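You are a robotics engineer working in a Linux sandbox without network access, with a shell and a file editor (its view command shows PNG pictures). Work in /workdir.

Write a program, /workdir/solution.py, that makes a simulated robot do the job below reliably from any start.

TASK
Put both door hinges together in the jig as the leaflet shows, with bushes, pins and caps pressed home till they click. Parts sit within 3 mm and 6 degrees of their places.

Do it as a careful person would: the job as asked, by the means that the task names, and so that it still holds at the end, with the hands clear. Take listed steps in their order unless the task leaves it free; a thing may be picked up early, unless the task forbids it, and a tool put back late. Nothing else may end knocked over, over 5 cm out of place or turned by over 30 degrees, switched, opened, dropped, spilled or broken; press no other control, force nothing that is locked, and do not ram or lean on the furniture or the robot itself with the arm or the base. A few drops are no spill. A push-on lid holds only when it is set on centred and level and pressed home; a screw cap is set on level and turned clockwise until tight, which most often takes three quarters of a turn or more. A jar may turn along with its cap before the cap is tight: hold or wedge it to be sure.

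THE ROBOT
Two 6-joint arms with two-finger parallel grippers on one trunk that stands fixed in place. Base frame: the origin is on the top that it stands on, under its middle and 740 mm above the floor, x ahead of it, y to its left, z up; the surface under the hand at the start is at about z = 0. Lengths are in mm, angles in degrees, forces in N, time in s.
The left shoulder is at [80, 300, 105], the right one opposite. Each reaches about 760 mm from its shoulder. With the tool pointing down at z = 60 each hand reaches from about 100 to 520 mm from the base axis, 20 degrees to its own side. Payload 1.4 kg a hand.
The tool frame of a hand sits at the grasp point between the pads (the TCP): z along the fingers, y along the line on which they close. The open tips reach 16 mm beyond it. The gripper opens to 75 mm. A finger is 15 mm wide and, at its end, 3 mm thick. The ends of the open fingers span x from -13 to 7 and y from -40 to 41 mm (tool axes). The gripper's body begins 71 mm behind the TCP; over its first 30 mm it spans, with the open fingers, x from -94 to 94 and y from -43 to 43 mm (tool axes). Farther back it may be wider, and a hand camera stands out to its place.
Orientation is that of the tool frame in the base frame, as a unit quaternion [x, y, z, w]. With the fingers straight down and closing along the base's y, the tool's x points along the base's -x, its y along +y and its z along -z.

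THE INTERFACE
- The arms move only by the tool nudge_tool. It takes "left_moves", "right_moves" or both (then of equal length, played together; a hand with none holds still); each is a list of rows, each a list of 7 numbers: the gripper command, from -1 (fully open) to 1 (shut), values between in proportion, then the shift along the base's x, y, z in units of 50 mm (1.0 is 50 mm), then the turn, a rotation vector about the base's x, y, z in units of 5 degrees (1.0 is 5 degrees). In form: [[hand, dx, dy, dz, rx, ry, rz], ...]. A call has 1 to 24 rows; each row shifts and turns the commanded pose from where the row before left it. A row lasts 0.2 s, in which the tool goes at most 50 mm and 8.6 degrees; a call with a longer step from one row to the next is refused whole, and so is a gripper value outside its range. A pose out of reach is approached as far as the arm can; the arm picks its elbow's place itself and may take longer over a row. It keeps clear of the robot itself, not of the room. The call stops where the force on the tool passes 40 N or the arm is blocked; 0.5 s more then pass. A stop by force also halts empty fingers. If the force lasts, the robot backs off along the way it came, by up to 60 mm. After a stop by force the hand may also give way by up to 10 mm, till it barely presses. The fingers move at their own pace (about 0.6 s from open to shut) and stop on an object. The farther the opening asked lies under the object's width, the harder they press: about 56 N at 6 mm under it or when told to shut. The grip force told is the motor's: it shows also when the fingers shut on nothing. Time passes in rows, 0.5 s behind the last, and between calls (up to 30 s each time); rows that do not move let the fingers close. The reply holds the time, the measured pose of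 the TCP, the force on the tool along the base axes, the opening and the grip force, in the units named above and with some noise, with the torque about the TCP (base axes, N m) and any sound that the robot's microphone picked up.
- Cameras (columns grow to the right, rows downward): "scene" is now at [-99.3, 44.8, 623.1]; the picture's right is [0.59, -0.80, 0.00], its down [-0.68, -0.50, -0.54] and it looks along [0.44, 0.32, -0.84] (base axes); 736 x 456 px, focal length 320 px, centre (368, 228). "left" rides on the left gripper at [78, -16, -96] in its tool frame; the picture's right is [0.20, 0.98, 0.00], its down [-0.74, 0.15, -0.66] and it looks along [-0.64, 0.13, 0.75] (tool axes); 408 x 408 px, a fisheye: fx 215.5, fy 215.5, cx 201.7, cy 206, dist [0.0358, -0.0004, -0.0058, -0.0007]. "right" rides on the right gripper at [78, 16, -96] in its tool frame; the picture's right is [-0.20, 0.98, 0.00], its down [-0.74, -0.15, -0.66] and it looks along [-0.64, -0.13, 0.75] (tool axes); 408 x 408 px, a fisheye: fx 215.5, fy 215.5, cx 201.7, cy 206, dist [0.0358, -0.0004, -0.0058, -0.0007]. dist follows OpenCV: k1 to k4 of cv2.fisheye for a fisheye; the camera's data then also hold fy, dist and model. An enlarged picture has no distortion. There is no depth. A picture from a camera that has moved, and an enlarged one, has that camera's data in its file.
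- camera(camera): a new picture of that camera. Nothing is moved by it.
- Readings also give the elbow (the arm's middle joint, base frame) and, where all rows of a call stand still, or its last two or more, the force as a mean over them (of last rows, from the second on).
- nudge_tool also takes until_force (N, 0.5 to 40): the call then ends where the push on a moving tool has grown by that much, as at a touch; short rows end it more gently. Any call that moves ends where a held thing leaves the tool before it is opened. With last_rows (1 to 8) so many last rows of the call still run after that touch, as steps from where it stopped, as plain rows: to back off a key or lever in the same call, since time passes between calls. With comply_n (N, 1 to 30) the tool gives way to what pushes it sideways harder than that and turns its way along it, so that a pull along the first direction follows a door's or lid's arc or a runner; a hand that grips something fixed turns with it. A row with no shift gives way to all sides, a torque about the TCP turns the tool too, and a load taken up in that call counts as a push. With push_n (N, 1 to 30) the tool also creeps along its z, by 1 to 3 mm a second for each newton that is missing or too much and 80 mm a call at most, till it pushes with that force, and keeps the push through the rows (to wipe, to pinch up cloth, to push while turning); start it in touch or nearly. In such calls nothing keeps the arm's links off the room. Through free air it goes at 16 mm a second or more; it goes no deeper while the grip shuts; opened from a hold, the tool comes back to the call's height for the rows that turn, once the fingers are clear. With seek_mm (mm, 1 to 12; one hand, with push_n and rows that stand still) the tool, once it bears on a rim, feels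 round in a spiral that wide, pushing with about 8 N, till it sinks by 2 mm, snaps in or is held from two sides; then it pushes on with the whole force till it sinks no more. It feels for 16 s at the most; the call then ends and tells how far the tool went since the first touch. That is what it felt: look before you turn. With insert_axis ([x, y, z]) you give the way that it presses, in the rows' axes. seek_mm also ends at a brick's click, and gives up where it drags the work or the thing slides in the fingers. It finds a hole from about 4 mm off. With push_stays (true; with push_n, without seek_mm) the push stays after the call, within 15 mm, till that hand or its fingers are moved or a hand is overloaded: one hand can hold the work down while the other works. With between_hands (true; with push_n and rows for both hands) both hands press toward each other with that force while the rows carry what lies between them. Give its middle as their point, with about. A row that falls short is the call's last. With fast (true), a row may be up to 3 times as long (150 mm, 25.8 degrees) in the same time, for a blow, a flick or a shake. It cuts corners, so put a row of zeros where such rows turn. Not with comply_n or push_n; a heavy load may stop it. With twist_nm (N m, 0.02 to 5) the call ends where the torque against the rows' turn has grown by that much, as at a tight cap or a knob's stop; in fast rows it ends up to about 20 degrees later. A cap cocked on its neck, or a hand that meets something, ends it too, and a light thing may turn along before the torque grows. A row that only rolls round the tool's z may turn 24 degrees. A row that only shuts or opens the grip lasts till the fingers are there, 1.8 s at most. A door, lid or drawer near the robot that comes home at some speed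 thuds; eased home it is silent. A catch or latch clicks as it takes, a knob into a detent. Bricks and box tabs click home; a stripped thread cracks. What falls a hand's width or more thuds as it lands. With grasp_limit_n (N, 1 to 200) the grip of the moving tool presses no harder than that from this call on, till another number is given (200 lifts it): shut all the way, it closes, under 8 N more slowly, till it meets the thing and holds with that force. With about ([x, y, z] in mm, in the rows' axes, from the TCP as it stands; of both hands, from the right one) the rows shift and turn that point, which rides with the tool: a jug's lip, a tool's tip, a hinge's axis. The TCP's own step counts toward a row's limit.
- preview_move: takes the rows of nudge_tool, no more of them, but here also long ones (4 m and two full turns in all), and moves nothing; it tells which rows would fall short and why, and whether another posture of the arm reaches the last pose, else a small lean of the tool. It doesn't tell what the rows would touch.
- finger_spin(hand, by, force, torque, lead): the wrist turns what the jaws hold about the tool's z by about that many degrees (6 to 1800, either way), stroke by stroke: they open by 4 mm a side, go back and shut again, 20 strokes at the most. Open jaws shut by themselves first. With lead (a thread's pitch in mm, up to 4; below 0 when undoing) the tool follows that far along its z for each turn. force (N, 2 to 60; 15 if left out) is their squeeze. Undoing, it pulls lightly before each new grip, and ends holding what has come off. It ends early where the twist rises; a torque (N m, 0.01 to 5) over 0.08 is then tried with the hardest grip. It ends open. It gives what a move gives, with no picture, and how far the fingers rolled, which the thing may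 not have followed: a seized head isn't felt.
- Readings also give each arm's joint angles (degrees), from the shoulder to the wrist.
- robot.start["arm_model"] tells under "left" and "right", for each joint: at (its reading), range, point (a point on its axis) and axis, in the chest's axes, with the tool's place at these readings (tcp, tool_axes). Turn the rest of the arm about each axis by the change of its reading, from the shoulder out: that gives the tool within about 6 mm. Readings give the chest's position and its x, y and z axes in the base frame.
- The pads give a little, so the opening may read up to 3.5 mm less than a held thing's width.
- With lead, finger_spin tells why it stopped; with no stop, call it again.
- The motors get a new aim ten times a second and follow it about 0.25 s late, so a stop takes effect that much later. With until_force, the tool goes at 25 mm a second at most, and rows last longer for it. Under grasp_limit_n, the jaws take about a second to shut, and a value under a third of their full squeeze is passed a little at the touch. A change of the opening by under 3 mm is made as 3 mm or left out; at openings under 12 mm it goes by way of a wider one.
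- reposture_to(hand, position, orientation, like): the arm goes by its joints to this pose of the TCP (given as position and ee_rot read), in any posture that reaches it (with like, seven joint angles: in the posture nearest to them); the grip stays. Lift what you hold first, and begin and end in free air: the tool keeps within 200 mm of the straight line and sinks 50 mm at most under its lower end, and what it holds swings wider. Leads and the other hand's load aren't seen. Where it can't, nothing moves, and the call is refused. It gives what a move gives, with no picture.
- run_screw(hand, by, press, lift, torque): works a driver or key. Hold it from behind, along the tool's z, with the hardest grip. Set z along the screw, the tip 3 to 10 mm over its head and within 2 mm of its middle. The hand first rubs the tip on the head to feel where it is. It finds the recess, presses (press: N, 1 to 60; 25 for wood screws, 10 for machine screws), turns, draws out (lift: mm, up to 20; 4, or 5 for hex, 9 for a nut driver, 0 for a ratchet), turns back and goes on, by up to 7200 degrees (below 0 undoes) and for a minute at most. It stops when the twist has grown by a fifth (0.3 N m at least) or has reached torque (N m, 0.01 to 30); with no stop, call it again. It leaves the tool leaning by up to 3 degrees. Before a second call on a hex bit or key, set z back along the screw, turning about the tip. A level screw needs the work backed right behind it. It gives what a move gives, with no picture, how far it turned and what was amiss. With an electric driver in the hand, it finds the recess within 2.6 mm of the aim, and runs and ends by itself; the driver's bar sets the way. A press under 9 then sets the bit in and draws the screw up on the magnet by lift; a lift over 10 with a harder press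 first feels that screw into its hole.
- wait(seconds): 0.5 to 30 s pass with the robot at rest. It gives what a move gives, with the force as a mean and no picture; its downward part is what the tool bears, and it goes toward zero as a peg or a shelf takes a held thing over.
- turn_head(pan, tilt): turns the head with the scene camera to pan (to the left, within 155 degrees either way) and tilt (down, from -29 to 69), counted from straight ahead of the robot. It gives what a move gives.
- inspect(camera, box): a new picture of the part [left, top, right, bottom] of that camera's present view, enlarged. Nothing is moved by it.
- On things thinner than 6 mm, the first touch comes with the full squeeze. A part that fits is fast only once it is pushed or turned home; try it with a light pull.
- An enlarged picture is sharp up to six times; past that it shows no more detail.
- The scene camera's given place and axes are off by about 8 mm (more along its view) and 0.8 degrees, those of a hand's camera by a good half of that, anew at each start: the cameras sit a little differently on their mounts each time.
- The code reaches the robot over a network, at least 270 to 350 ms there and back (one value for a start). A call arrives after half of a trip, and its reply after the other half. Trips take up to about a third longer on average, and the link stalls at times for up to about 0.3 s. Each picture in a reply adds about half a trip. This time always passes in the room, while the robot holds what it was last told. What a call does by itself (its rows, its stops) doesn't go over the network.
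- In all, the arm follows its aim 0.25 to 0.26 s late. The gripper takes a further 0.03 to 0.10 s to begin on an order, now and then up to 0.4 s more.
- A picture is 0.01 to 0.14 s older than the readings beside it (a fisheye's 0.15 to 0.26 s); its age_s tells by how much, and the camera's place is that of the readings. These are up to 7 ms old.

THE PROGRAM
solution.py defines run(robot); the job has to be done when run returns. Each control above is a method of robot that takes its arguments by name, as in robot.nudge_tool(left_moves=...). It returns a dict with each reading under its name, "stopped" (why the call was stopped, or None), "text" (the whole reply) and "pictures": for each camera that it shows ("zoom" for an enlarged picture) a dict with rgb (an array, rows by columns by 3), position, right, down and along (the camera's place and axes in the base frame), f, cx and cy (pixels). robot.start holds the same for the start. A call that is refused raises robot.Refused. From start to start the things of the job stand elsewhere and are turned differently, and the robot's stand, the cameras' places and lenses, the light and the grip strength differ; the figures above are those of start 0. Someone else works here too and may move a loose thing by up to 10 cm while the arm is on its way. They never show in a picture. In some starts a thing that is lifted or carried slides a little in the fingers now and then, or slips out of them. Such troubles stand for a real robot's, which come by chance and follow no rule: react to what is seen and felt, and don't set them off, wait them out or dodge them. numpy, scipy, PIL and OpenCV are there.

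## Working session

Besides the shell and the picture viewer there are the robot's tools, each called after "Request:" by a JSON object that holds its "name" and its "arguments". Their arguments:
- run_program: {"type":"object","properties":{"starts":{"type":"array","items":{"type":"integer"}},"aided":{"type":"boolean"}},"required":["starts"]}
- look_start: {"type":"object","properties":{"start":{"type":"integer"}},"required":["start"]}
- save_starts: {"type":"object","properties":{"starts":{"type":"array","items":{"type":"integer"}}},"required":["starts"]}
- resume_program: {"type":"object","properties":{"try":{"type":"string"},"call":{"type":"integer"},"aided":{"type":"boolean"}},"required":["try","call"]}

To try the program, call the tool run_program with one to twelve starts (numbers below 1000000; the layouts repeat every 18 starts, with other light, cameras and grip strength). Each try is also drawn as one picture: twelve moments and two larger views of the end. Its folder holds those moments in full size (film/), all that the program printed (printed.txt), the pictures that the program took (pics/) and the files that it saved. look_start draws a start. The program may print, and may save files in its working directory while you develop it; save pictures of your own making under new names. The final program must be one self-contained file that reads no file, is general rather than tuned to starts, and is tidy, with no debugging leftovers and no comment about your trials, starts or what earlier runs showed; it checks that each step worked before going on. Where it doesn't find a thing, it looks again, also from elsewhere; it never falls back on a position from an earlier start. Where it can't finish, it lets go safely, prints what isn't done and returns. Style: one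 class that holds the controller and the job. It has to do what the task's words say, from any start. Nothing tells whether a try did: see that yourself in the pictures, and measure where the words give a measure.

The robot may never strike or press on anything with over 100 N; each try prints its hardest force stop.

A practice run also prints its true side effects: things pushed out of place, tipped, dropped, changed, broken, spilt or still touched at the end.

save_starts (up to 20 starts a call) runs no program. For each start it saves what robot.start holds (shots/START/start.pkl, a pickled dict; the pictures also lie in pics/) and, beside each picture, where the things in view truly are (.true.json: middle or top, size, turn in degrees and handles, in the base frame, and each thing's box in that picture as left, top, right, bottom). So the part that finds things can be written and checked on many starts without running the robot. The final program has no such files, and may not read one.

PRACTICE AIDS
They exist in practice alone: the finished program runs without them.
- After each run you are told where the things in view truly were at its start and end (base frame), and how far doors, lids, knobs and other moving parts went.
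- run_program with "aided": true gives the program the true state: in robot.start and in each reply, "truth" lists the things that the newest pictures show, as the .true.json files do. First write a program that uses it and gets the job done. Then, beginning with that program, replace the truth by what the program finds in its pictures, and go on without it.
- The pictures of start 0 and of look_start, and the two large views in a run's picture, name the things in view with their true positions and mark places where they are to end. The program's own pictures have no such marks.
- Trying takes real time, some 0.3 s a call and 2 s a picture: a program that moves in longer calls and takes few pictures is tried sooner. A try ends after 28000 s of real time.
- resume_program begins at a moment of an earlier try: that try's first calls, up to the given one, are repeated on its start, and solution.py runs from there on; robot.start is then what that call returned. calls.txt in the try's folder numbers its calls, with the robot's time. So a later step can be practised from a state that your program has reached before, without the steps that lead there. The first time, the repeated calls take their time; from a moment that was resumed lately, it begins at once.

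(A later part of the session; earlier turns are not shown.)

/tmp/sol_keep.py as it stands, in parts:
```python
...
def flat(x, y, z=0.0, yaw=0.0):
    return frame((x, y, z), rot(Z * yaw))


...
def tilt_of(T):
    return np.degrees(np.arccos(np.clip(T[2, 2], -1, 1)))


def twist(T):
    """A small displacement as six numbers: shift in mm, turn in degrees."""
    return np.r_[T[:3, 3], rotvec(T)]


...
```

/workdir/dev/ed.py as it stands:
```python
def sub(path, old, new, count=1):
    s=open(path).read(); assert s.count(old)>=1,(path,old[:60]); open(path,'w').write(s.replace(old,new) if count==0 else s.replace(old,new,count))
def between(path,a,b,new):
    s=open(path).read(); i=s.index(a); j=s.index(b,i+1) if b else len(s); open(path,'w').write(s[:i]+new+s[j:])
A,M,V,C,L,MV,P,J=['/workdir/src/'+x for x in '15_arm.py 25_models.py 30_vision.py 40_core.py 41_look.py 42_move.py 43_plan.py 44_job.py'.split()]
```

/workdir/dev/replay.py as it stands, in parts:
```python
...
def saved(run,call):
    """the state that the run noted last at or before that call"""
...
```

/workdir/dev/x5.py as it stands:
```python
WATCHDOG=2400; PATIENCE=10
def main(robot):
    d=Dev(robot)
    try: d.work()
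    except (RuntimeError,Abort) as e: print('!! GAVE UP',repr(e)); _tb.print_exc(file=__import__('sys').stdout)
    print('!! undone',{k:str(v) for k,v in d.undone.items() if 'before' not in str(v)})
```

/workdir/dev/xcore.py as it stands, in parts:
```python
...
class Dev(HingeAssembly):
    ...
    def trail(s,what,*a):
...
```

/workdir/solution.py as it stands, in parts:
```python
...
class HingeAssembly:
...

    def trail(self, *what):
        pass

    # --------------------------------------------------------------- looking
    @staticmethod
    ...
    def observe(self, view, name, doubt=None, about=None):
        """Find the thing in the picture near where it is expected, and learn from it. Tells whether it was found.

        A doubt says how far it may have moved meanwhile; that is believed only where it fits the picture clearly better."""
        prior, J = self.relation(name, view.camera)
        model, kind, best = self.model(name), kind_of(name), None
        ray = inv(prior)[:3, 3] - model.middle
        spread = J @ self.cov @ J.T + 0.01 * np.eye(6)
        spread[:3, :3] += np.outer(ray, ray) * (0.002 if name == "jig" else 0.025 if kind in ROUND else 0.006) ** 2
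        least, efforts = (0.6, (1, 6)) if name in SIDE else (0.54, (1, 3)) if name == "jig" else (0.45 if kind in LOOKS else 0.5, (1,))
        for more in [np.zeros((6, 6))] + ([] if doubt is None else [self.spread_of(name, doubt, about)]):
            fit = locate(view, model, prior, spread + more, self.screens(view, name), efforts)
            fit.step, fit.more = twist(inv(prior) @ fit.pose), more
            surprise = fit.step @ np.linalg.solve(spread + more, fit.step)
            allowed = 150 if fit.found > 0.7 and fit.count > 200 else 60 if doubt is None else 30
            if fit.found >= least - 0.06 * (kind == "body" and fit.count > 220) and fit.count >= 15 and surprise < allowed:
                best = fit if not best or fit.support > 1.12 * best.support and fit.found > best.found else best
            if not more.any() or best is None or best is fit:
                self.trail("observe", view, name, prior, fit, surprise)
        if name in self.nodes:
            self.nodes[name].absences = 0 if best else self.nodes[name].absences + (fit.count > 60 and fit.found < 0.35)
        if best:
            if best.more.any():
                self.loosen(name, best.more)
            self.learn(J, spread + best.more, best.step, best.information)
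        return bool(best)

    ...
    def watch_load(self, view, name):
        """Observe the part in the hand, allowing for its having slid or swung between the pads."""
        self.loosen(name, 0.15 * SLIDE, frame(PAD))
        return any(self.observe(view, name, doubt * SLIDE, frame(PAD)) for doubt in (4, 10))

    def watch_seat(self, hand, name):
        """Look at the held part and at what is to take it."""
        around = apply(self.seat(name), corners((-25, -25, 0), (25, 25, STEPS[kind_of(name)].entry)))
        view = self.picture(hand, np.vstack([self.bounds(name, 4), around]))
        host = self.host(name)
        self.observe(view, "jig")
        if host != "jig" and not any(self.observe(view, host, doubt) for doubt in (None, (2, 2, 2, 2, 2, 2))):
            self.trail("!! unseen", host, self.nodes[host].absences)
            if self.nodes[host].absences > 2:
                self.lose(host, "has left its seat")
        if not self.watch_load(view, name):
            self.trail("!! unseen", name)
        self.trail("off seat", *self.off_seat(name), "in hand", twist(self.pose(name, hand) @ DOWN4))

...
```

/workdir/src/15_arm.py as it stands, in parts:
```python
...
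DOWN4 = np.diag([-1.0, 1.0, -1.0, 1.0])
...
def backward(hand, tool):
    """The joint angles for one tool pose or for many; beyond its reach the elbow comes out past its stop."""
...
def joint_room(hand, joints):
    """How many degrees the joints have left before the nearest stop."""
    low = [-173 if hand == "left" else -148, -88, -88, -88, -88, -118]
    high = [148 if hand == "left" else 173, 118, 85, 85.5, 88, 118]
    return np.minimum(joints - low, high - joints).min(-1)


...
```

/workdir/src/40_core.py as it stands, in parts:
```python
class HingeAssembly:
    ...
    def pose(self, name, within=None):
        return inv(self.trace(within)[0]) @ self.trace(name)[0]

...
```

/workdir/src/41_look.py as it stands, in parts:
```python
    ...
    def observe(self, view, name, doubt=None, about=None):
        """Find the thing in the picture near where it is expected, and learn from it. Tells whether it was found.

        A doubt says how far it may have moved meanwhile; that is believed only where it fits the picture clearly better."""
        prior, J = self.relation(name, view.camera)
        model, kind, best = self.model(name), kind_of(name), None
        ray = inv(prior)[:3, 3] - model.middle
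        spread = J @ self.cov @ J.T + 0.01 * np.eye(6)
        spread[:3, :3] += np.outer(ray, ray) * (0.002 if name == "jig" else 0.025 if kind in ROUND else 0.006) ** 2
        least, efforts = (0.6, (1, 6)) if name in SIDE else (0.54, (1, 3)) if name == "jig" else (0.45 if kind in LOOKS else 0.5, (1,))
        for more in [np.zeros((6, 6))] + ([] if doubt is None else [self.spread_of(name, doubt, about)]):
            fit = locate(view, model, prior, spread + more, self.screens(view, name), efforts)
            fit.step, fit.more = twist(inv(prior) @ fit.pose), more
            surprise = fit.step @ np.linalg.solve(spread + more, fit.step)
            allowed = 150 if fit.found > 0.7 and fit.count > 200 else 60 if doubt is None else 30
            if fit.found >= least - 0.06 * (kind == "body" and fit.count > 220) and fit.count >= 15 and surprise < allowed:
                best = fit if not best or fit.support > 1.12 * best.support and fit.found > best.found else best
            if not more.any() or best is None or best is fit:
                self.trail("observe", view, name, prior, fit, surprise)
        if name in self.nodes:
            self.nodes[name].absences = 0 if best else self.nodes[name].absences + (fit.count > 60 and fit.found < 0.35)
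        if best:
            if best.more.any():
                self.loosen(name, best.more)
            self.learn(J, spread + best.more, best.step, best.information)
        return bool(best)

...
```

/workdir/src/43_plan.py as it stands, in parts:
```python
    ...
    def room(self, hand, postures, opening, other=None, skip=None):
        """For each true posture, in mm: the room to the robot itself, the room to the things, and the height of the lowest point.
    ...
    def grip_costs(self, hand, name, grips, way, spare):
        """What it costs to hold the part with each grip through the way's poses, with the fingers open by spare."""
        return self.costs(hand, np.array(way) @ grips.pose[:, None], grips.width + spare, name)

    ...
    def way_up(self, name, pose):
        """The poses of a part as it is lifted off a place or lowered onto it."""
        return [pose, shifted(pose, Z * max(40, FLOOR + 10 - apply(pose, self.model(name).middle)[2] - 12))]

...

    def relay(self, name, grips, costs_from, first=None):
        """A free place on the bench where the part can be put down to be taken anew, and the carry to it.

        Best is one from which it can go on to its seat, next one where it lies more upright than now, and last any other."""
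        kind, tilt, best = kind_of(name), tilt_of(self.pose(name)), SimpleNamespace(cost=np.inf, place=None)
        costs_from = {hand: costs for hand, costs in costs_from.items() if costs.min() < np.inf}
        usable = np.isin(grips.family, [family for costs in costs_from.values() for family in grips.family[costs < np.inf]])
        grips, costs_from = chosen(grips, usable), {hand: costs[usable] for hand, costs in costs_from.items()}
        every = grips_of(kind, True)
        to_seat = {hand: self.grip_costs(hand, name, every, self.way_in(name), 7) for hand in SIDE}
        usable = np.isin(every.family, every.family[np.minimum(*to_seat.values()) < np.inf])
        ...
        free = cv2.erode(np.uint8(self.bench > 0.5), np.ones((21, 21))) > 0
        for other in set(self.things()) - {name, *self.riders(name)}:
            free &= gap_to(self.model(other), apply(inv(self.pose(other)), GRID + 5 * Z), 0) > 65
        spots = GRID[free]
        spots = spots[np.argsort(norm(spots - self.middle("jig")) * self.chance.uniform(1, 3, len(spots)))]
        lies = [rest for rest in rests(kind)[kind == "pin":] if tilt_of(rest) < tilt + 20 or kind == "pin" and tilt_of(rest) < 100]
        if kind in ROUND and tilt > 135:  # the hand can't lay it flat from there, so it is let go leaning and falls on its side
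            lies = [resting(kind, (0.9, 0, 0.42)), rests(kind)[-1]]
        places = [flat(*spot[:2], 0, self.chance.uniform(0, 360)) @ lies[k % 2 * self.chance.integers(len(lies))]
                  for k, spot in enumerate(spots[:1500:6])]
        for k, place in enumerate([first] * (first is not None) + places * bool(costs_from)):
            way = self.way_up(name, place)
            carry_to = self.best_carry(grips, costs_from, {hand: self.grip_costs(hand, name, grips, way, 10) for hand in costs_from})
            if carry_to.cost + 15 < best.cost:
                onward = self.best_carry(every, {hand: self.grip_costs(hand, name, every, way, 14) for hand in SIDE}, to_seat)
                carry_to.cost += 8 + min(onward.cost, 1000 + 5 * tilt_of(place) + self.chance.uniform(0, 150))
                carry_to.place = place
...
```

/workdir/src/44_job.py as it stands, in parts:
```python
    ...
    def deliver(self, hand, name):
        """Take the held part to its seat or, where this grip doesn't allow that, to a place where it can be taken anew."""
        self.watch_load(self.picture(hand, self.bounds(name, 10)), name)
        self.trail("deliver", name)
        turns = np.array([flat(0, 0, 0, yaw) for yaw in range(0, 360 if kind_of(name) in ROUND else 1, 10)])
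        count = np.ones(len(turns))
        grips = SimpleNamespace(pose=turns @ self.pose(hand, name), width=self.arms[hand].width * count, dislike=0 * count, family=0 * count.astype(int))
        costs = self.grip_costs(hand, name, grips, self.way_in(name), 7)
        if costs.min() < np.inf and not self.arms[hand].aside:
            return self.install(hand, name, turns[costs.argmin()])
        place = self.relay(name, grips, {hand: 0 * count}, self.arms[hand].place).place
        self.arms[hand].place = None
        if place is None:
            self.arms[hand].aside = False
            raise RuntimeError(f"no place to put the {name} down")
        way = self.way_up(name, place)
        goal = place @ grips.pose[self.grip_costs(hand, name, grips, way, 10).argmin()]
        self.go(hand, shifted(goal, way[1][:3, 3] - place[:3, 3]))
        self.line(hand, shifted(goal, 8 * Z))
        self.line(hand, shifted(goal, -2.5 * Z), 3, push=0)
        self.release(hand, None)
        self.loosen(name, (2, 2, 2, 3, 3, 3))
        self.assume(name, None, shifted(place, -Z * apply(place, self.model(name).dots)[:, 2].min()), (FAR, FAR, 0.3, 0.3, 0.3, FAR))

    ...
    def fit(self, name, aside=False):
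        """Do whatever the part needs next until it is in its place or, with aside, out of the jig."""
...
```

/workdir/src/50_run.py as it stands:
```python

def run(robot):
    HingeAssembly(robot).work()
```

View /workdir/view/a.png

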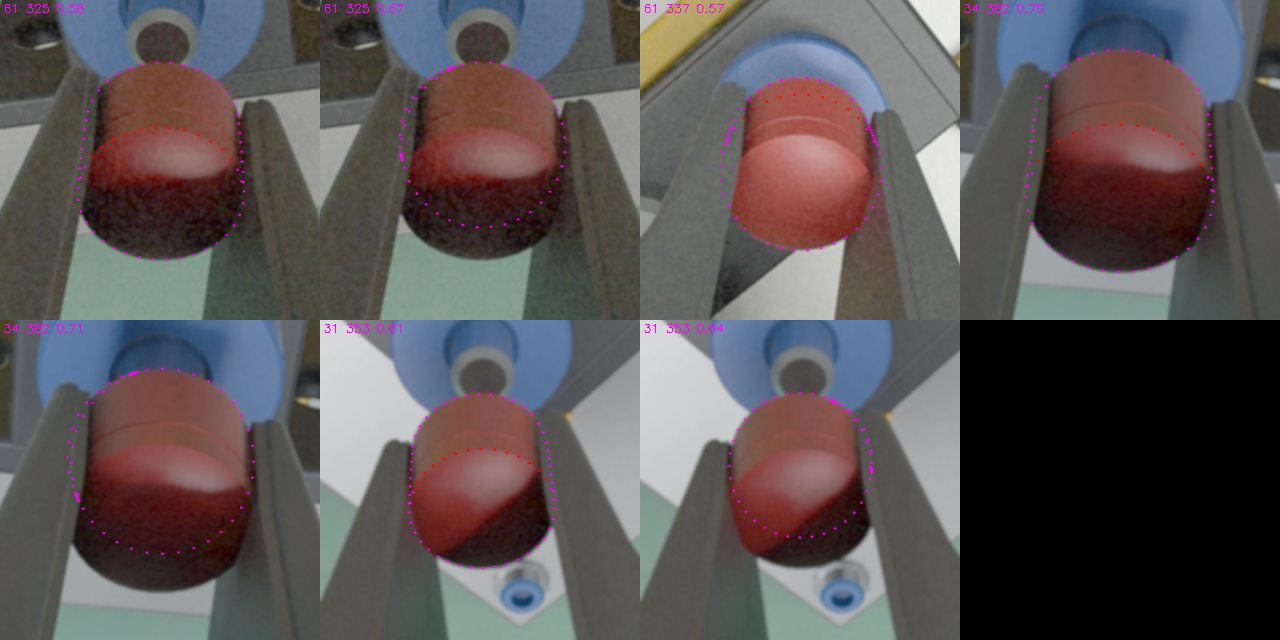

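```bash
cd /workdir; cat > /tmp/e5.py <<'E'
exec(open('dev/ed.py').read())
sub(L,"and fit.found > best.found else best","and fit.found > best.found + 5 / fit.count else best")
sub(P,'''    def relay(self, name, grips, costs_from, first=None):
        """A free place on the bench where the part can be put down to be taken anew, and the carry to it.
''','''    def relay(self, name, grips, costs_from, first=None, gap=0.0):
        """A free place on the bench, or by the gap above it, where the part can be let go to be taken anew, and the carry to it.
''')
sub(P,"places = [flat(*spot[:2], 0, self.chance","places = [flat(*spot[:2], gap, self.chance")
sub(J,'''        place = self.relay(name, grips, {hand: 0 * count}, self.arms[hand].place).place
        self.arms[hand].place = None
        if place is None:
''','''        planned, self.arms[hand].place = self.arms[hand].place, None
        for gap in (0, 6, 12):  # the fingertips may stand out under the part
            place = self.relay(name, grips, {hand: 0 * count}, planned, gap).place
            if place is not None:
                break
        else:
''')
E
python /tmp/e5.py; sed -n '/def deliver/,/def feed/p' src/44_job.py | head -32; cat > dev/t19.py <<'E'
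from replay import *
c=saved('040_start61',392); name='cap 0'; hand='left'
turns = np.array([flat(0, 0, 0, yaw) for yaw in range(0, 360, 10)]); count=np.ones(len(turns))
grips = SimpleNamespace(pose=turns @ c.pose(hand, name), width=c.arms[hand].width * count, dislike=0 * count, family=0 * count.astype(int))
for gap in (0,6,12):
    t=time.time(); r=c.relay(name,grips,{hand:0*count},None,gap); print(gap,r.cost,None if r.place is None else r.place[:3,3],time.time()-t)
E
cd dev; python t19.py
```

```text
    def deliver(self, hand, name):
        """Take the held part to its seat or, where this grip doesn't allow that, to a place where it can be taken anew."""
        self.watch_load(self.picture(hand, self.bounds(name, 10)), name)
        self.trail("deliver", name)
        turns = np.array([flat(0, 0, 0, yaw) for yaw in range(0, 360 if kind_of(name) in ROUND else 1, 10)])
        count = np.ones(len(turns))
        grips = SimpleNamespace(pose=turns @ self.pose(hand, name), width=self.arms[hand].width * count, dislike=0 * count, family=0 * count.astype(int))
        costs = self.grip_costs(hand, name, grips, self.way_in(name), 7)
        if costs.min() < np.inf and not self.arms[hand].aside:
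            return self.install(hand, name, turns[costs.argmin()])
        planned, self.arms[hand].place = self.arms[hand].place, None
        for gap in (0, 6, 12):  # the fingertips may stand out under the part
            place = self.relay(name, grips, {hand: 0 * count}, planned, gap).place
            if place is not None:
                break
        else:
            self.arms[hand].aside = False
            raise RuntimeError(f"no place to put the {name} down")
        way = self.way_up(name, place)
        goal = place @ grips.pose[self.grip_costs(hand, name, grips, way, 10).argmin()]
        self.go(hand, shifted(goal, way[1][:3, 3] - place[:3, 3]))
        self.line(hand, shifted(goal, 8 * Z))
        self.line(hand, shifted(goal, -2.5 * Z), 3, push=0)
        self.release(hand, None)
        self.loosen(name, (2, 2, 2, 3, 3, 3))
        self.assume(name, None, shifted(place, -Z * apply(place, self.model(name).dots)[:, 2].min()), (FAR, FAR, 0.3, 0.3, 0.3, FAR))

    def feed(self, hand, goal, way, give, short):
0 inf None 2.230729103088379
6 inf None 1.8843488693237305
12 inf None 1.9208805561065674
```

```bash
cd /workdir/dev; cat >> t19.py <<'E'
print(twist(c.pose(name,hand)@DOWN4),c.pose(name,hand)); print('tilt',tilt_of(c.pose(name)),'width',c.arms[hand].width,'bench',c.bench.mean())
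for gap in (0,6,12,30):
  for spot in ((300,100),(250,450),(100,550)):
    way=c.way_up(name,flat(*spot,gap,0)); tools=np.array(way)@grips.pose[:,None]; P=backward(hand,tools); ease=joint_room(hand,P).min(1)
    R=c.room(hand,P.reshape(-1,6),24.8,skip=name).reshape(36,2,3).min(1); k=np.argsort(-np.minimum(ease,R[:,:2].min(1)))[:1]; print(gap,spot,ease[k],R[k],c.grip_costs(hand,name,grips,way,10).min())
print(c.arms[hand].barred)
E
python t19.py | tail -22 | cut -c1-200
```

```text
0 inf None 2.329270124435425
6 inf None 1.8169701099395752
12 inf None 1.8930752277374268
[  2.75  -0.43   6.93  11.54 -29.65 -60.33] [[-0.39  0.78  0.5   2.75]
 [ 0.87  0.49 -0.08 -0.43]
 [-0.31  0.4  -0.86  6.93]
 [ 0.    0.    0.    1.  ]]
tilt 1.1105964749640418 width 14.8 bench 0.22922032
0 (300, 100) [9.26] [[ 18.22 -14.24 -14.24]] inf
0 (250, 450) [6.68] [[  7.89 -14.24 -14.24]] inf
0 (100, 550) [31.87] [[ 66.14 -14.24 -14.24]] inf
6 (300, 100) [3.57] [[-4.54 -8.24 -8.24]] inf
6 (250, 450) [6.68] [[ 7.89 -8.24 -8.24]] inf
6 (100, 550) [31.87] [[66.64 -8.24 -8.24]] inf
12 (300, 100) [7.02] [[ 9.28 -2.24 -2.24]] inf
12 (250, 450) [6.68] [[ 7.89 -2.98 -2.24]] inf
12 (100, 550) [14.8] [[31.75 -4.98 -2.24]] inf
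30 (300, 100) [24.24] [[78.12 15.76 15.76]] 2.011581233390351
30 (250, 450) [15.84] [[18.24 11.52 15.76]] 2.348057967670209
30 (100, 550) [3.65] [[17.37 -0.31 15.76]] inf
[]
```

```bash
cd /workdir; cat > /tmp/e6.py <<'E'
exec(open('dev/ed.py').read())
sub(J,"for gap in (0, 6, 12):","for gap in (0, 7, 14, 21):")
sub(L,"            if not more.any() or best is None or best is fit:\n","            if not more.any() or best is None or best is fit:  # DEV\n")
sub(J,'''        if not self.watch_load(view, name):
            self.trail("!! unseen", name)
''','''        seen = \\
        self.watch_load(view, name)
        if not seen:  # DEV
            self.trail("!! unseen", name)
''')
s=open(J).read().replace("        seen = \\\n","        seen = 0 or \\\n"); open(J,'w').write(s)
E
python /tmp/e6.py; cat > mkx.sh <<'E'
#!/bin/bash
# ./mkx.sh xN.py : dev build;  ./mkx.sh : final build
cd /workdir; (for f in src/[0-3]*.py; do cat $f; echo; echo; done; for f in src/4*.py; do cat $f; echo; done) > solution.py
if [ -n "$1" ]; then cat dev/xcore.py dev/$1 dev/rec.py >> solution.py; else (echo; cat src/50_run.py) >> solution.py; python3 dev/strip.py; fi
python3 -c "
import time;t=time.time();exec(open('solution.py').read());print('ok',time.time()-t)"
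E
cat > dev/strip.py <<'E'
import re
s=open('/workdir/solution.py').read()
s=s.replace('\n    def trail(self, *what):\n        pass\n','')
s=''.join(l for l in s.splitlines(True) if 'self.trail(' not in l and '# DEV' not in l and l.strip()!='seen = 0 or \\')
s=re.sub(r'\n{4,}','\n\n\n',s)
assert 'trail' not in s
open('/workdir/solution.py','w').write(s)
E
./mkx.sh; python -m pyflakes solution.py 2>&1 | head; wc solution.py; awk 'length>140' solution.py | wc -l; cp solution.py /tmp/final_a.py; ./mkx.sh x5.py
```

```text
ok 0.6528196334838867
python3.13: No module named pyflakes
  1997  14236 110392 solution.py
10
ok 0.7183942794799805
Traceback (most recent call last):
  File "/workdir/dev/strip.py", line 6, in <module>
    assert 'trail' not in s
           ^^^^^^^^^^^^^^^^
AssertionError
```

Request:
{"name": "run_program", "arguments": {"starts": [72,73,74,75,76,77,78,79,81,82,83,85]}}

```text
start 72: the program ran to its end; ended at 592 s after 424 calls; force stops 0; side effects: none; picture: runs/041_start72/film.png
truly, at the start (base frame, mm): body leaf middle [82.0, 121.0, 22.0], turned 122.0 degrees; forked door leaf middle [346.0, 115.0, 33.0], turned 62.0 degrees; stop roller middle [347.0, 545.0, 28.0], turned -89.0 degrees; body leaf middle [136.0, -45.0, 22.0], turned 84.0 degrees; forked door leaf middle [344.0, -7.0, 33.0], turned 61.0 degrees; stop roller middle [267.0, 543.0, 28.0], turned -89.0 degrees; hinge bush middle [346.0, 595.0, 36.0], turned -89.0 degrees; hinge pin middle [345.0, 645.0, 32.0], turned -89.0 degrees; roller cap middle [349.0, 495.0, 29.0], turned -89.0 degrees; hinge bush middle [266.0, 593.0, 36.0], turned -89.0 degrees; hinge pin middle [265.0, 643.0, 32.0], turned -89.0 degrees; roller cap middle [269.0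, 493.0, 29.0], turned -89.0 degrees; hinge parts board middle [307.0, 569.0, 15.0], turned 91.0 degrees
truly, at the end (base frame, mm): body leaf middle [190.0, 240.0, 40.0], turned 90.0 degrees; forked door leaf middle [228.0, 240.0, 45.0], turned 90.0 degrees; stop roller middle [238.0, 240.0, 62.0], turned -41.0 degrees; body leaf middle [190.0, 360.0, 40.0], turned 90.0 degrees; forked door leaf middle [228.0, 360.0, 45.0], turned 90.0 degrees; stop roller middle [238.0, 360.0, 62.0], turned -100.0 degrees; hinge bush middle [210.0, 240.0, 36.0], turned -128.0 degrees; hinge pin middle [210.0, 360.0, 40.0], turned -151.0 degrees; roller cap middle [238.0, 240.0, 75.0], turned -110.0 degrees; hinge bush middle [210.0, 360.0, 36.0], turned 170.0 degrees; hinge pin middle [210.0, 240.0, 40.0], turned -151.0 degrees; roller cap middle [238.0, 360.0, 75.0], turned -91.0 degrees; work gloves middle [-149.0, 762.0, 13.0], turned 82.0 degrees; hinge parts board middle [307.0, 569.0, 15.0], turned 91.0 degrees; leaflet middle [-143.0, 291.0, 133.0], turned 87.0 degrees
!! undone {'body 0': "it isn't seen in its place at the end"}
real 582 s, cpu 80 s, 425 calls

start 73: the program ran to its end; ended at 725 s after 446 calls; force stops 0; side effects: none; picture: runs/041_start73/film.png
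truly, at the start (base frame, mm): body leaf middle [286.0, 191.0, 22.0], turned -93.0 degrees; forked door leaf middle [26.0, 162.0, 33.0], turned -68.0 degrees; stop roller middle [210.0, -361.0, 28.0], turned 120.0 degrees; body leaf middle [289.0, 295.0, 22.0], turned -125.0 degrees; forked door leaf middle [152.0, 156.0, 33.0], turned -55.0 degrees; stop roller middle [279.0, -320.0, 28.0], turned 120.0 degrees; hinge bush middle [235.0, -404.0, 36.0], turned 120.0 degrees; hinge pin middle [260.0, -447.0, 32.0], turned 120.0 degrees; roller cap middle [185.0, -317.0, 29.0], turned 120.0 degrees; hinge bush middle [304.0, -364.0, 36.0], turned 120.0 degrees; hinge pin middle [329.0, -407.0, 32.0], turned 120.0 degrees; roller cap middle [254.0, -277.0, 29.0], turned 120.0 degrees; hinge parts board middle [257.0, -362.0, 15.0], turned -60.0 degrees; leaflet middle [510.0, -56.0, 133.0], turned -95.0 degrees; work gloves middle [549.0, -512.0, 13.0], turned -98.0 degrees
truly, at the end (base frame, mm): body leaf middle [210.0, -110.0, 40.0], turned -90.0 degrees; forked door leaf middle [172.0, 10.0, 45.0], turned -90.0 degrees; stop roller middle [162.0, 11.0, 62.0], turned -29.0 degrees; body leaf middle [210.0, 10.0, 40.0], turned -90.0 degrees; forked door leaf middle [172.0, -110.0, 45.0], turned -91.0 degrees; stop roller middle [162.0, -110.0, 62.0], turned 170.0 degrees; hinge pin middle [190.0, -110.0, 40.0], turned -178.0 degrees; roller cap middle [162.0, -110.0, 75.0], turned -130.0 degrees; hinge bush middle [190.0, 10.0, 36.0], turned 143.0 degrees; hinge pin middle [190.0, 10.0, 40.0], turned -150.0 degrees; roller cap middle [162.0, 10.0, 75.0], turned 131.0 degrees
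!! undone {}
real 659 s, cpu 98 s, 447 calls

start 74: the program ran to its end; ended at 603 s after 424 calls; force stops 0; side effects: none; picture: runs/041_start74/film.png
truly, at the start (base frame, mm): body leaf middle [148.0, 76.0, 22.0], turned 85.0 degrees; forked door leaf middle [396.0, 112.0, 33.0], turned 108.0 degrees; stop roller middle [164.0, 547.0, 28.0], turned -125.0 degrees; body leaf middle [170.0, -59.0, 22.0], turned 73.0 degrees; forked door leaf middle [348.0, 30.0, 33.0], turned 90.0 degrees; stop roller middle [98.0, 593.0, 28.0], turned -125.0 degrees; hinge bush middle [193.0, 588.0, 36.0], turned -125.0 degrees; hinge pin middle [221.0, 629.0, 32.0], turned -125.0 degrees; roller cap middle [135.0, 506.0, 29.0], turned -125.0 degrees; hinge bush middle [127.0, 634.0, 36.0], turned -125.0 degrees; hinge pin middle [156.0, 675.0, 32.0], turned -125.0 degrees; roller cap middle [70.0, 552.0, 29.0], turned -125.0 degrees; hinge parts board middle [145.0, 591.0, 15.0], turned 55.0 degrees
truly, at the end (base frame, mm): body leaf middle [190.0, 240.0, 40.0], turned 90.0 degrees; forked door leaf middle [228.0, 360.0, 45.0], turned 90.0 degrees; stop roller middle [238.0, 360.0, 62.0], turned 143.0 degrees; body leaf middle [190.0, 360.0, 40.0], turned 90.0 degrees; forked door leaf middle [228.0, 240.0, 45.0], turned 90.0 degrees; stop roller middle [238.0, 240.0, 62.0], turned 159.0 degrees; hinge pin middle [210.0, 360.0, 40.0], turned -150.0 degrees; roller cap middle [238.0, 360.0, 75.0], turned 180.0 degrees; hinge pin middle [210.0, 240.0, 40.0], turned 150.0 degrees; roller cap middle [238.0, 240.0, 75.0], turned 150.0 degrees; hinge parts board middle [146.0, 591.0, 15.0], turned 55.0 degrees; leaflet middle [-133.0,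 357.0, 133.0], turned 82.0 degrees
!! undone {}
real 592 s, cpu 84 s, 425 calls

start 75: the program ran to its end; ended at 825 s after 528 calls; force stops 0; side effects: none; picture: runs/041_start75/film.png
truly, at the start (base frame, mm): body leaf middle [130.0, 27.0, 22.0], turned -47.0 degrees; forked door leaf middle [-114.0, -151.0, 33.0], turned -73.0 degrees; stop roller middle [289.0, -498.0, 28.0], turned 145.0 degrees; body leaf middle [44.0, 134.0, 22.0], turned -87.0 degrees; forked door leaf middle [-181.0, -50.0, 33.0], turned -23.0 degrees; stop roller middle [335.0, -432.0, 28.0], turned 145.0 degrees; hinge bush middle [330.0, -527.0, 36.0], turned 145.0 degrees; hinge pin middle [372.0, -555.0, 32.0], turned 145.0 degrees; roller cap middle [248.0, -470.0, 29.0], turned 145.0 degrees; hinge bush middle [376.0, -461.0, 36.0], turned 145.0 degrees; hinge pin middle [417.0, -489.0, 32.0], turned 145.0 degrees; roller cap middle [294.0, -404.0, 29.0], turned 145.0 degrees; hinge parts board middle [333.0, -479.0, 15.0], turned -35.0 degrees; leaflet middle [341.0, 90.0, 133.0], turned -37.0 degrees
truly, at the end (base frame, mm): body leaf middle [226.0, -213.0, 40.0], turned -45.0 degrees; forked door leaf middle [115.0, -155.0, 45.0], turned -45.0 degrees; stop roller middle [192.0, -246.0, 62.0], turned -113.0 degrees; body leaf middle [141.0, -128.0, 40.0], turned -45.0 degrees; forked door leaf middle [200.0, -239.0, 45.0], turned -45.0 degrees; stop roller middle [107.0, -162.0, 62.0], turned -142.0 degrees; hinge pin middle [127.0, -142.0, 40.0], turned -121.0 degrees; roller cap middle [107.0, -162.0, 75.0], turned -123.0 degrees; hinge pin middle [212.0, -226.0, 40.0], turned 177.0 degrees; roller cap middle [192.0, -246.0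, 75.0], turned 166.0 degrees; hinge parts board middle [333.0, -479.0, 15.0], turned -35.0 degrees
!! undone {}
real 720 s, cpu 109 s, 529 calls

start 76: the program ran to its end; ended at 711 s after 457 calls; force stops 0; side effects: none; picture: runs/041_start76/film.png
truly, at the start (base frame, mm): body leaf middle [302.0, -5.0, 22.0], turned -63.0 degrees; forked door leaf middle [104.0, 77.0, 33.0], turned -81.0 degrees; stop roller middle [147.0, -484.0, 28.0], turned 121.0 degrees; body leaf middle [299.0, 133.0, 22.0], turned -130.0 degrees; forked door leaf middle [147.0, 194.0, 33.0], turned -63.0 degrees; stop roller middle [216.0, -443.0, 28.0], turned 121.0 degrees; hinge bush middle [173.0, -527.0, 36.0], turned 121.0 degrees; hinge pin middle [199.0, -570.0, 32.0], turned 121.0 degrees; roller cap middle [122.0, -441.0, 29.0], turned 121.0 degrees; hinge bush middle [242.0, -486.0, 36.0], turned 121.0 degrees; hinge pin middle [267.0, -529.0, 32.0], turned 121.0 degrees; leaflet middle [532.0, -132.0, 133.0], turned -99.0 degrees; hinge parts board middle [194.0, -485.0, 15.0], turned -59.0 degrees; work gloves middle [549.0, -612.0, 13.0], turned -98.0 degrees
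truly, at the end (base frame, mm): body leaf middle [210.0, -210.0, 40.0], turned -90.0 degrees; forked door leaf middle [172.0, -90.0, 45.0], turned -90.0 degrees; stop roller middle [162.0, -90.0, 62.0], turned -133.0 degrees; body leaf middle [210.0, -90.0, 40.0], turned -90.0 degrees; forked door leaf middle [172.0, -210.0, 45.0], turned -90.0 degrees; stop roller middle [163.0, -210.0, 62.0], turned -159.0 degrees; hinge pin middle [190.0, -210.0, 40.0], turned -171.0 degrees; roller cap middle [162.0, -90.0, 75.0], turned -91.0 degrees; hinge pin middle [190.0, -90.0, 40.0], turned -163.0 degrees; roller cap middle [162.0, -210.0, 75.0], turned -140.0 degrees
!! undone {}
real 669 s, cpu 99 s, 458 calls

start 77: the program ran to its end; ended at 577 s after 398 calls; force stops 0; side effects: none; picture: runs/041_start77/film.png
truly, at the start (base frame, mm): body leaf middle [185.0, 85.0, 22.0], turned 106.0 degrees; forked door leaf middle [381.0, 83.0, 33.0], turned 100.0 degrees; stop roller middle [167.0, 550.0, 28.0], turned -93.0 degrees; body leaf middle [155.0, -18.0, 22.0], turned 95.0 degrees; forked door leaf middle [328.0, -17.0, 33.0], turned 96.0 degrees; stop roller middle [87.0, 554.0, 28.0], turned -93.0 degrees; hinge bush middle [169.0, 600.0, 36.0], turned -93.0 degrees; hinge pin middle [171.0, 650.0, 32.0], turned -93.0 degrees; roller cap middle [164.0, 500.0, 29.0], turned -93.0 degrees; hinge bush middle [89.0, 604.0, 36.0], turned -93.0 degrees; hinge pin middle [91.0, 654.0, 32.0], turned -93.0 degrees; roller cap middle [84.0, 504.0, 29.0], turned -93.0 degrees; hinge parts board middle [128.0, 577.0, 15.0], turned 87.0 degrees
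truly, at the end (base frame, mm): body leaf middle [190.0, 240.0, 40.0], turned 90.0 degrees; forked door leaf middle [228.0, 360.0, 45.0], turned 90.0 degrees; stop roller middle [238.0, 240.0, 62.0], turned -161.0 degrees; body leaf middle [190.0, 360.0, 40.0], turned 90.0 degrees; forked door leaf middle [228.0, 240.0, 45.0], turned 90.0 degrees; stop roller middle [238.0, 360.0, 62.0], turned -141.0 degrees; hinge pin middle [210.0, 240.0, 40.0], turned -171.0 degrees; roller cap middle [238.0, 240.0, 75.0], turned -172.0 degrees; hinge pin middle [210.0, 360.0, 40.0], turned -140.0 degrees; roller cap middle [238.0, 360.0, 75.0], turned 179.0 degrees; work gloves middle [-149.0, 762.0, 13.0], turned 82.0 degrees; hinge parts board middle [128.0, 577.0, 15.0], turned 87.0 degrees; scrap tray middle [180.0, -730.0, 15.0], turned 87.0 degrees; leaflet middle [-139.0, 298.0, 133.0], turned 95.0 degrees
!! undone {}
real 570 s, cpu 80 s, 399 calls

start 78: the program ran to its end; ended at 645 s after 423 calls; force stops 0; side effects: none; picture: runs/041_start78/film.png
truly, at the start (base frame, mm): body leaf middle [185.0, 45.0, 22.0], turned -61.0 degrees; forked door leaf middle [78.0, -74.0, 33.0], turned -53.0 degrees; stop roller middle [335.0, -469.0, 28.0], turned 108.0 degrees; body leaf middle [35.0, 133.0, 22.0], turned -17.0 degrees; forked door leaf middle [-84.0, -122.0, 33.0], turned -75.0 degrees; stop roller middle [411.0, -445.0, 28.0], turned 108.0 degrees; hinge bush middle [350.0, -517.0, 36.0], turned 108.0 degrees; hinge pin middle [365.0, -564.0, 32.0], turned 108.0 degrees; roller cap middle [320.0, -421.0, 29.0], turned 108.0 degrees; hinge bush middle [426.0, -492.0, 36.0], turned 108.0 degrees; hinge pin middle [441.0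, -540.0, 32.0], turned 108.0 degrees; roller cap middle [396.0, -397.0, 29.0], turned 108.0 degrees; hinge parts board middle [380.0, -481.0, 15.0], turned -72.0 degrees; leaflet middle [523.0, -7.0, 133.0], turned -39.0 degrees
truly, at the end (base frame, mm): body leaf middle [297.0, -212.0, 40.0], turned -45.0 degrees; forked door leaf middle [185.0, -154.0, 45.0], turned -45.0 degrees; stop roller middle [263.0, -246.0, 62.0], turned 162.0 degrees; body leaf middle [212.0, -127.0, 40.0], turned -45.0 degrees; forked door leaf middle [270.0, -239.0, 45.0], turned -45.0 degrees; stop roller middle [178.0, -161.0, 62.0], turned 72.0 degrees; hinge pin middle [283.0, -226.0, 40.0], turned 172.0 degrees; roller cap middle [178.0, -161.0, 75.0], turned 164.0 degrees; hinge pin middle [198.0, -141.0, 40.0], turned 161.0 degrees; roller cap middle [263.0, -246.0, 75.0], turned 134.0 degrees; hinge parts board middle [380.0, -481.0, 15.0], turned -72.0 degrees
!! undone {}
real 612 s, cpu 85 s, 424 calls

start 79: the program ran to its end; ended at 674 s after 445 calls; force stops 0; side effects: none; picture: runs/041_start79/film.png
truly, at the start (base frame, mm): body leaf middle [139.0, 60.0, 22.0], turned 77.0 degrees; forked door leaf middle [315.0, 62.0, 33.0], turned 58.0 degrees; stop roller middle [186.0, 610.0, 28.0], turned -57.0 degrees; body leaf middle [196.0, -79.0, 22.0], turned 55.0 degrees; forked door leaf middle [297.0, -38.0, 33.0], turned 73.0 degrees; stop roller middle [119.0, 566.0, 28.0], turned -57.0 degrees; hinge bush middle [159.0, 652.0, 36.0], turned -57.0 degrees; hinge pin middle [132.0, 694.0, 32.0], turned -57.0 degrees; roller cap middle [213.0, 567.0, 29.0], turned -57.0 degrees; hinge bush middle [92.0, 608.0, 36.0], turned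 -57.0 degrees; hinge pin middle [65.0, 651.0, 32.0], turned -57.0 degrees; roller cap middle [146.0, 524.0, 29.0], turned -57.0 degrees; hinge parts board middle [139.0, 609.0, 15.0], turned 123.0 degrees
truly, at the end (base frame, mm): body leaf middle [190.0, 240.0, 40.0], turned 90.0 degrees; forked door leaf middle [228.0, 240.0, 45.0], turned 90.0 degrees; stop roller middle [238.0, 240.0, 62.0], turned -129.0 degrees; body leaf middle [190.0, 360.0, 40.0], turned 90.0 degrees; forked door leaf middle [228.0, 360.0, 45.0], turned 90.0 degrees; stop roller middle [238.0, 360.0, 62.0], turned -110.0 degrees; hinge pin middle [210.0, 240.0, 40.0], turned -139.0 degrees; roller cap middle [238.0, 240.0, 75.0], turned -140.0 degrees; hinge pin middle [210.0, 360.0, 40.0], turned -108.0 degrees; roller cap middle [238.0, 360.0, 75.0], turned -99.0 degrees; work gloves middle [-149.0, 762.0, 13.0], turned 82.0 degrees; hinge parts board middle [139.0, 609.0, 15.0], turned 123.0 degrees; scrap tray middle [180.0, -730.0, 15.0], turned 87.0 degrees; leaflet middle [-145.0, 291.0, 133.0], turned 87.0 degrees
!! undone {}
real 661 s, cpu 104 s, 446 calls

start 81: the program ran to its end; ended at 543 s after 389 calls; force stops 0; side effects: none; picture: runs/041_start81/film.png
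truly, at the start (base frame, mm): body leaf middle [81.0, 80.0, 22.0], turned 92.0 degrees; forked door leaf middle [366.0, 108.0, 33.0], turned 95.0 degrees; stop roller middle [301.0, 545.0, 28.0], turned -105.0 degrees; body leaf middle [199.0, 45.0, 22.0], turned 60.0 degrees; forked door leaf middle [344.0, 17.0, 33.0], turned 100.0 degrees; stop roller middle [224.0, 566.0, 28.0], turned -105.0 degrees; hinge bush middle [314.0, 594.0, 36.0], turned -105.0 degrees; hinge pin middle [327.0, 642.0, 32.0], turned -105.0 degrees; roller cap middle [289.0, 497.0, 29.0], turned -105.0 degrees; hinge bush middle [237.0, 614.0, 36.0], turned -105.0 degrees; hinge pin middle [250.0, 662.0, 32.0], turned -105.0 degrees; roller cap middle [211.0, 517.0, 29.0], turned -105.0 degrees; hinge parts board middle [269.0, 580.0, 15.0], turned 75.0 degrees
truly, at the end (base frame, mm): body leaf middle [190.0, 240.0, 40.0], turned 90.0 degrees; forked door leaf middle [228.0, 360.0, 45.0], turned 90.0 degrees; stop roller middle [238.0, 359.0, 62.0], turned -109.0 degrees; body leaf middle [190.0, 360.0, 40.0], turned 90.0 degrees; forked door leaf middle [228.0, 240.0, 45.0], turned 90.0 degrees; stop roller middle [238.0, 240.0, 62.0], turned -160.0 degrees; hinge bush middle [210.0, 240.0, 36.0], turned -149.0 degrees; hinge pin middle [210.0, 240.0, 40.0], turned -168.0 degrees; roller cap middle [238.0, 360.0, 75.0], turned -119.0 degrees; hinge pin middle [210.0, 360.0, 40.0], turned -119.0 degrees; roller cap middle [238.0, 240.0, 75.0], turned -169.0 degrees; work gloves middle [-149.0, 762.0, 13.0], turned 82.0 degrees; hinge parts board middle [269.0, 580.0, 15.0], turned 75.0 degrees; leaflet middle [-137.0, 275.0, 133.0], turned 93.0 degrees
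!! undone {}
real 561 s, cpu 78 s, 390 calls

start 82: the program ran to its end; ended at 564 s after 350 calls; force stops 0; side effects: none; picture: runs/041_start82/film.png
truly, at the start (base frame, mm): body leaf middle [114.0, 33.0, 22.0], turned -6.0 degrees; forked door leaf middle [-84.0, -102.0, 33.0], turned -20.0 degrees; stop roller middle [316.0, -465.0, 28.0], turned 160.0 degrees; body leaf middle [70.0, 140.0, 22.0], turned -48.0 degrees; stop roller middle [343.0, -390.0, 28.0], turned 160.0 degrees; hinge bush middle [363.0, -482.0, 36.0], turned 160.0 degrees; hinge pin middle [410.0, -499.0, 32.0], turned 160.0 degrees; roller cap middle [269.0, -448.0, 29.0], turned 160.0 degrees; hinge bush middle [390.0, -407.0, 36.0], turned 160.0 degrees; hinge pin middle [437.0, -424.0, 32.0], turned 160.0 degrees; roller cap middle [296.0, -373.0, 29.0], turned 160.0 degrees; hinge parts board middle [353.0, -436.0, 15.0], turned -20.0 degrees; leaflet middle [420.0, 4.0, 133.0], turned -47.0 degrees
truly, at the end (base frame, mm): body leaf middle [141.0, -128.0, 40.0], turned -45.0 degrees; forked door leaf middle [-68.0, -104.0, 33.0], turned -21.0 degrees; stop roller middle [316.0, -465.0, 28.0], turned 160.0 degrees; body leaf middle [226.0, -212.0, 40.0], turned -45.0 degrees; forked door leaf middle [115.0, -154.0, 45.0], turned -45.0 degrees; stop roller middle [343.0, -390.0, 28.0], turned 160.0 degrees; hinge pin middle [410.0, -499.0, 32.0], turned 160.0 degrees; hinge bush middle [212.0, -226.0, 36.0], turned -124.0 degrees; hinge pin middle [437.0, -424.0, 32.0], turned 160.0 degrees; roller cap middle [296.0, -373.0, 29.0], turned 160.0 degrees
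!! undone {'fork 1': "patience ('fork 1', RuntimeError('the right arm was stopped: out of reach'))", 'pin 0': "patience ('pin 0', RuntimeError('the right arm wareal 616 s, cpu 103 s, 351 calls

start 83: the program ran to its end; ended at 639 s after 422 calls; force stops 0; side effects: none; picture: runs/041_start83/film.png
truly, at the start (base frame, mm): body leaf middle [174.0, 105.0, 22.0], turned 66.0 degrees; forked door leaf middle [332.0, 110.0, 33.0], turned 92.0 degrees; stop roller middle [399.0, 577.0, 28.0], turned -84.0 degrees; body leaf middle [104.0, -35.0, 22.0], turned 56.0 degrees; forked door leaf middle [336.0, -27.0, 33.0], turned 109.0 degrees; stop roller middle [320.0, 569.0, 28.0], turned -84.0 degrees; hinge bush middle [394.0, 627.0, 36.0], turned -84.0 degrees; hinge pin middle [389.0, 677.0, 32.0], turned -84.0 degrees; roller cap middle [405.0, 527.0, 29.0], turned -84.0 degrees; hinge bush middle [315.0, 619.0, 36.0], turned -84.0 degrees; hinge pin middle [310.0, 668.0, 32.0], turned -84.0 degrees; roller cap middle [325.0, 519.0, 29.0], turned -84.0 degrees; hinge parts board middle [357.0, 598.0, 15.0], turned 96.0 degrees; work gloves middle [-149.0, 762.0, 13.0], turned 82.0 degrees; leaflet middle [-155.0, 385.0, 133.0], turned 91.0 degrees
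truly, at the end (base frame, mm): body leaf middle [191.0, 360.0, 40.0], turned 90.0 degrees; forked door leaf middle [228.0, 360.0, 45.0], turned 90.0 degrees; stop roller middle [238.0, 360.0, 62.0], turned 23.0 degrees; body leaf middle [190.0, 240.0, 40.0], turned 90.0 degrees; forked door leaf middle [228.0, 240.0, 45.0], turned 90.0 degrees; stop roller middle [238.0, 240.0, 62.0], turned -29.0 degrees; hinge bush middle [210.0, 240.0, 36.0], turned -122.0 degrees; hinge pin middle [210.0, 240.0, 40.0], turned -118.0 degrees; roller cap middle [238.0, 360.0, 75.0], turned 160.0 degrees; hinge bush middle [210.0, 360.0, 36.0], turned 22.0 degrees; hinge pin middle [210.0, 360.0, 40.0], turned -89.0 degrees; roller cap middle [238.0, 240.0, 75.0], turned -129.0 degrees; leaflet middle [-155.0, 385.0, 133.0], turned 91.0 degrees; scrap tray middle [180.0, -730.0, 15.0], turned 87.0 degrees
!! undone {}
real 661 s, cpu 101 s, 423 calls

start 85: the program ran to its end; ended at 771 s after 445 calls; force stops 0; side effects: none; picture: runs/041_start85/film.png
truly, at the start (base frame, mm): body leaf middle [85.0, -476.0, 22.0], turned 111.0 degrees; forked door leaf middle [374.0, -377.0, 33.0], turned 61.0 degrees; stop roller middle [282.0, 28.0, 28.0], turned -88.0 degrees; body leaf middle [215.0, -462.0, 22.0], turned 94.0 degrees; forked door leaf middle [224.0, -563.0, 33.0], turned 76.0 degrees; stop roller middle [203.0, 25.0, 28.0], turned -88.0 degrees; hinge bush middle [281.0, 78.0, 36.0], turned -88.0 degrees; hinge pin middle [279.0, 128.0, 32.0], turned -88.0 degrees; roller cap middle [284.0, -22.0, 29.0], turned -88.0 degrees; hinge bush middle [201.0, 75.0, 36.0], turned -88.0 degrees; hinge pin middle [199.0, 125.0, 32.0], turned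 -88.0 degrees; roller cap middle [204.0, -25.0, 29.0], turned -88.0 degrees; hinge parts board middle [242.0, 52.0, 15.0], turned 92.0 degrees
truly, at the end (base frame, mm): body leaf middle [190.0, -310.0, 40.0], turned 90.0 degrees; forked door leaf middle [228.0, -190.0, 45.0], turned 90.0 degrees; stop roller middle [238.0, -190.0, 62.0], turned -20.0 degrees; body leaf middle [190.0, -190.0, 40.0], turned 90.0 degrees; forked door leaf middle [228.0, -310.0, 45.0], turned 90.0 degrees; stop roller middle [238.0, -310.0, 62.0], turned -179.0 degrees; hinge bush middle [210.0, -310.0, 36.0], turned 150.0 degrees; hinge pin middle [210.0, -310.0, 40.0], turned -177.0 degrees; roller cap middle [238.0, -310.0, 75.0], turned -160.0 degrees; hinge pin middle [210.0, -190.0, 40.0], turned -151.0 degrees; roller cap middle [238.0, -190.0, 75.0], turned -120.0 degrees
!! undone {}
real 846 s, cpu 176 s, 446 calls
```

```bash
cd /workdir; grep -E "review|see body 0" runs/041_start72/log.txt | tail -12 | cut -c1-130; grep -E "!!|DONE|FAILED|pick" runs/041_start82/log.txt | cut -c1-120 | head -60; for s in 72 73 74 75 76 77 78 79 81 83 85; do echo $s $(grep -E "^#.*!!" runs/041_start$s/log.txt | cut -c1-70 | head -6 | tr '\n' ';'); done; grep -n trail /tmp/final_a.py | head -3
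```

```text
   #194 see body 0    found 0.83 n  61 holes 0.33 surprise 16.4 [-0.29 -0.26 -0.23 -0.18 -0.38  0.16]
   #198 see body 0    found 0.64 n 117 holes 0.53 surprise 18.0 [-0.23  0.22  1.02  0.02 -0.05  0.54]
   #417 see body 0    found 0.51 n 138 holes 0.41 surprise 12.3 [ 0.21  0.09 -1.17 -0.08 -0.02 -0.08]
   #417 see body 0    found 0.63 n 144 holes 0.45 surprise 12.8 [-0.36  1.31 -4.08  1.97  0.39 -0.37]
#417 review body 0 True [-0.76  2.35 -2.13] 2.1022525413815862
#417 review fork 0 True [ 0.04 -1.31 -1.98] 0.783609774636089
#417 review roller 0 True [ 0.15 -0.44  0.07] 0.6417009376295014
#417 review cap 0 True [ 0.15 -0.48  0.11] 0.43859525613912026
#421 review body 1 True [0.02 0.25 0.03] 0.28332785215833056
#421 review fork 1 True [0.02 0.31 0.22] 0.45291617853183874
#421 review roller 1 True [-0.04  0.15 -0.11] 0.28874292392337797
#421 review cap 1 True [ 0.51 -0.3   0.2 ] 0.4795149880708597
#20 pick body 0 right 16.032823993337075 16.0 [ 15.69 -15.69  89.  ]
#33 pick body 0 right 22.105704240940025 6.1 [ 23.49  -0.   178.46]
#60 DONE body 0 91.4
#60 pick body 1 right 9.575185675582398 6.1 [0. 0. 0.]
#83 DONE body 1 129.7
#83 pick bush 0 right 6.2206809543083 22 [ 0. -5.  0.]
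#118 DONE bush 0 179.6
#118 pick bush 1 right 6.539767066436358 22 [ -0.65  -4.97 -14.99]
#151 DONE bush 1 225.0
#151 pick fork 1 right 53.555071742529385 30.0 [ 15.69 -15.69  89.  ]
#154 !! fork 1 the right arm would meet the robot
#155 pick fork 1 left 55.815388395180825 8.0 [-10.47 -39.07 -28.76]
#174 pick fork 1 left 46.554272145388936 8.0 [-10.47 -39.07 -28.76]
#187 !! fork 1 the left arm would meet the robot
#213 !! fork 1 the fork 1 doesn't go in
#218 pick body 0 right 25.769878046365747 6.1 [  0.   0. 180.]
#245 pick body 0 right 9.847136159788704 6.1 [  0.   0. 180.]
#271 pick body 1 right 9.365666208679276 6.1 [  0.   0. 180.]
#297 DONE fork 0 491.4
#297 pick fork 1 right 40.050241192300525 8.0 [ 0.  0. 30.]
#308 !! fork 1 the right arm was stopped: out of reach
#309 !! fork 1 the right arm was stopped: out of reach
#310 !! fork 1 the right arm was stopped: out of reach
#311 !! fork 1 the right arm was stopped: out of reach
#312 !! fork 1 the right arm was stopped: out of reach
#313 !! fork 1 the right arm was stopped: out of reach
#314 !! fork 1 the right arm was stopped: out of reach
#315 !! fork 1 the right arm was stopped: out of reach
#316 !! fork 1 the right arm was stopped: out of reach
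#317 !! fork 1 the right arm was stopped: out of reach
#317 FAILED fork 1 patience ('fork 1', RuntimeError('the right arm was stopped: out of reach'))
#322 pick pin 0 right 5.409004390679163 18 [ -1.31  -9.94 -14.96]
#323 !! pin 0 the right arm would meet the robot
#324 !! pin 0 the right arm was stopped: out of reach
#325 !! pin 0 the right arm was stopped: out of reach
#326 !! pin 0 the right arm was stopped: out of reach
#327 !! pin 0 the right arm was stopped: out of reach
#328 !! pin 0 the right arm was stopped: out of reach
#329 !! pin 0 the right arm was stopped: out of reach
#330 !! pin 0 the right arm was stopped: out of reach
#331 !! pin 0 the right arm was stopped: out of reach
#332 !! pin 0 the right arm was stopped: out of reach
#332 FAILED pin 0 patience ('pin 0', RuntimeError('the right arm was stopped: out of reach'))
#344 FAILED pin 1 a step before it isn't done
#345 FAILED roller 0 a step before it isn't done
#346 FAILED roller 1 a step before it isn't done
#347 FAILED cap 0 a step before it isn't done
#348 FAILED cap 1 a step before it isn't done
!! undone {'fork 1': "patience ('fork 1', RuntimeError('the right arm was stopped: out of reach'))", 'pin 0': "patience 
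72
73 #58 !! body 1 the body 1 isn't where it was;#232 !! unseen body 1 0;
74
75
76 #87 !! body 1 the body 1 isn't where it was;
77
78 #201 !! fork 1 the right arm would meet the robot;#219 !! unseen body 1 0;
79 #56 !! body 1 the body 1 isn't where it was;
81
83 #184 !! fork 1 the fork 1 isn't where it was;
85 #167 !! fork 0 the fork 0 slipped out;
94:FRICTION = np.array([0.23, 0.48, 0.55, 0.38, 0.40, 0.36])  # degrees by which a moving joint trails its aim
95:PLAY = np.array([0.16, 0.04, 0.02, 0.05, 0.08, 0.03])  # degrees by which a link trails its motor
920:    def trail(self, *what):
```

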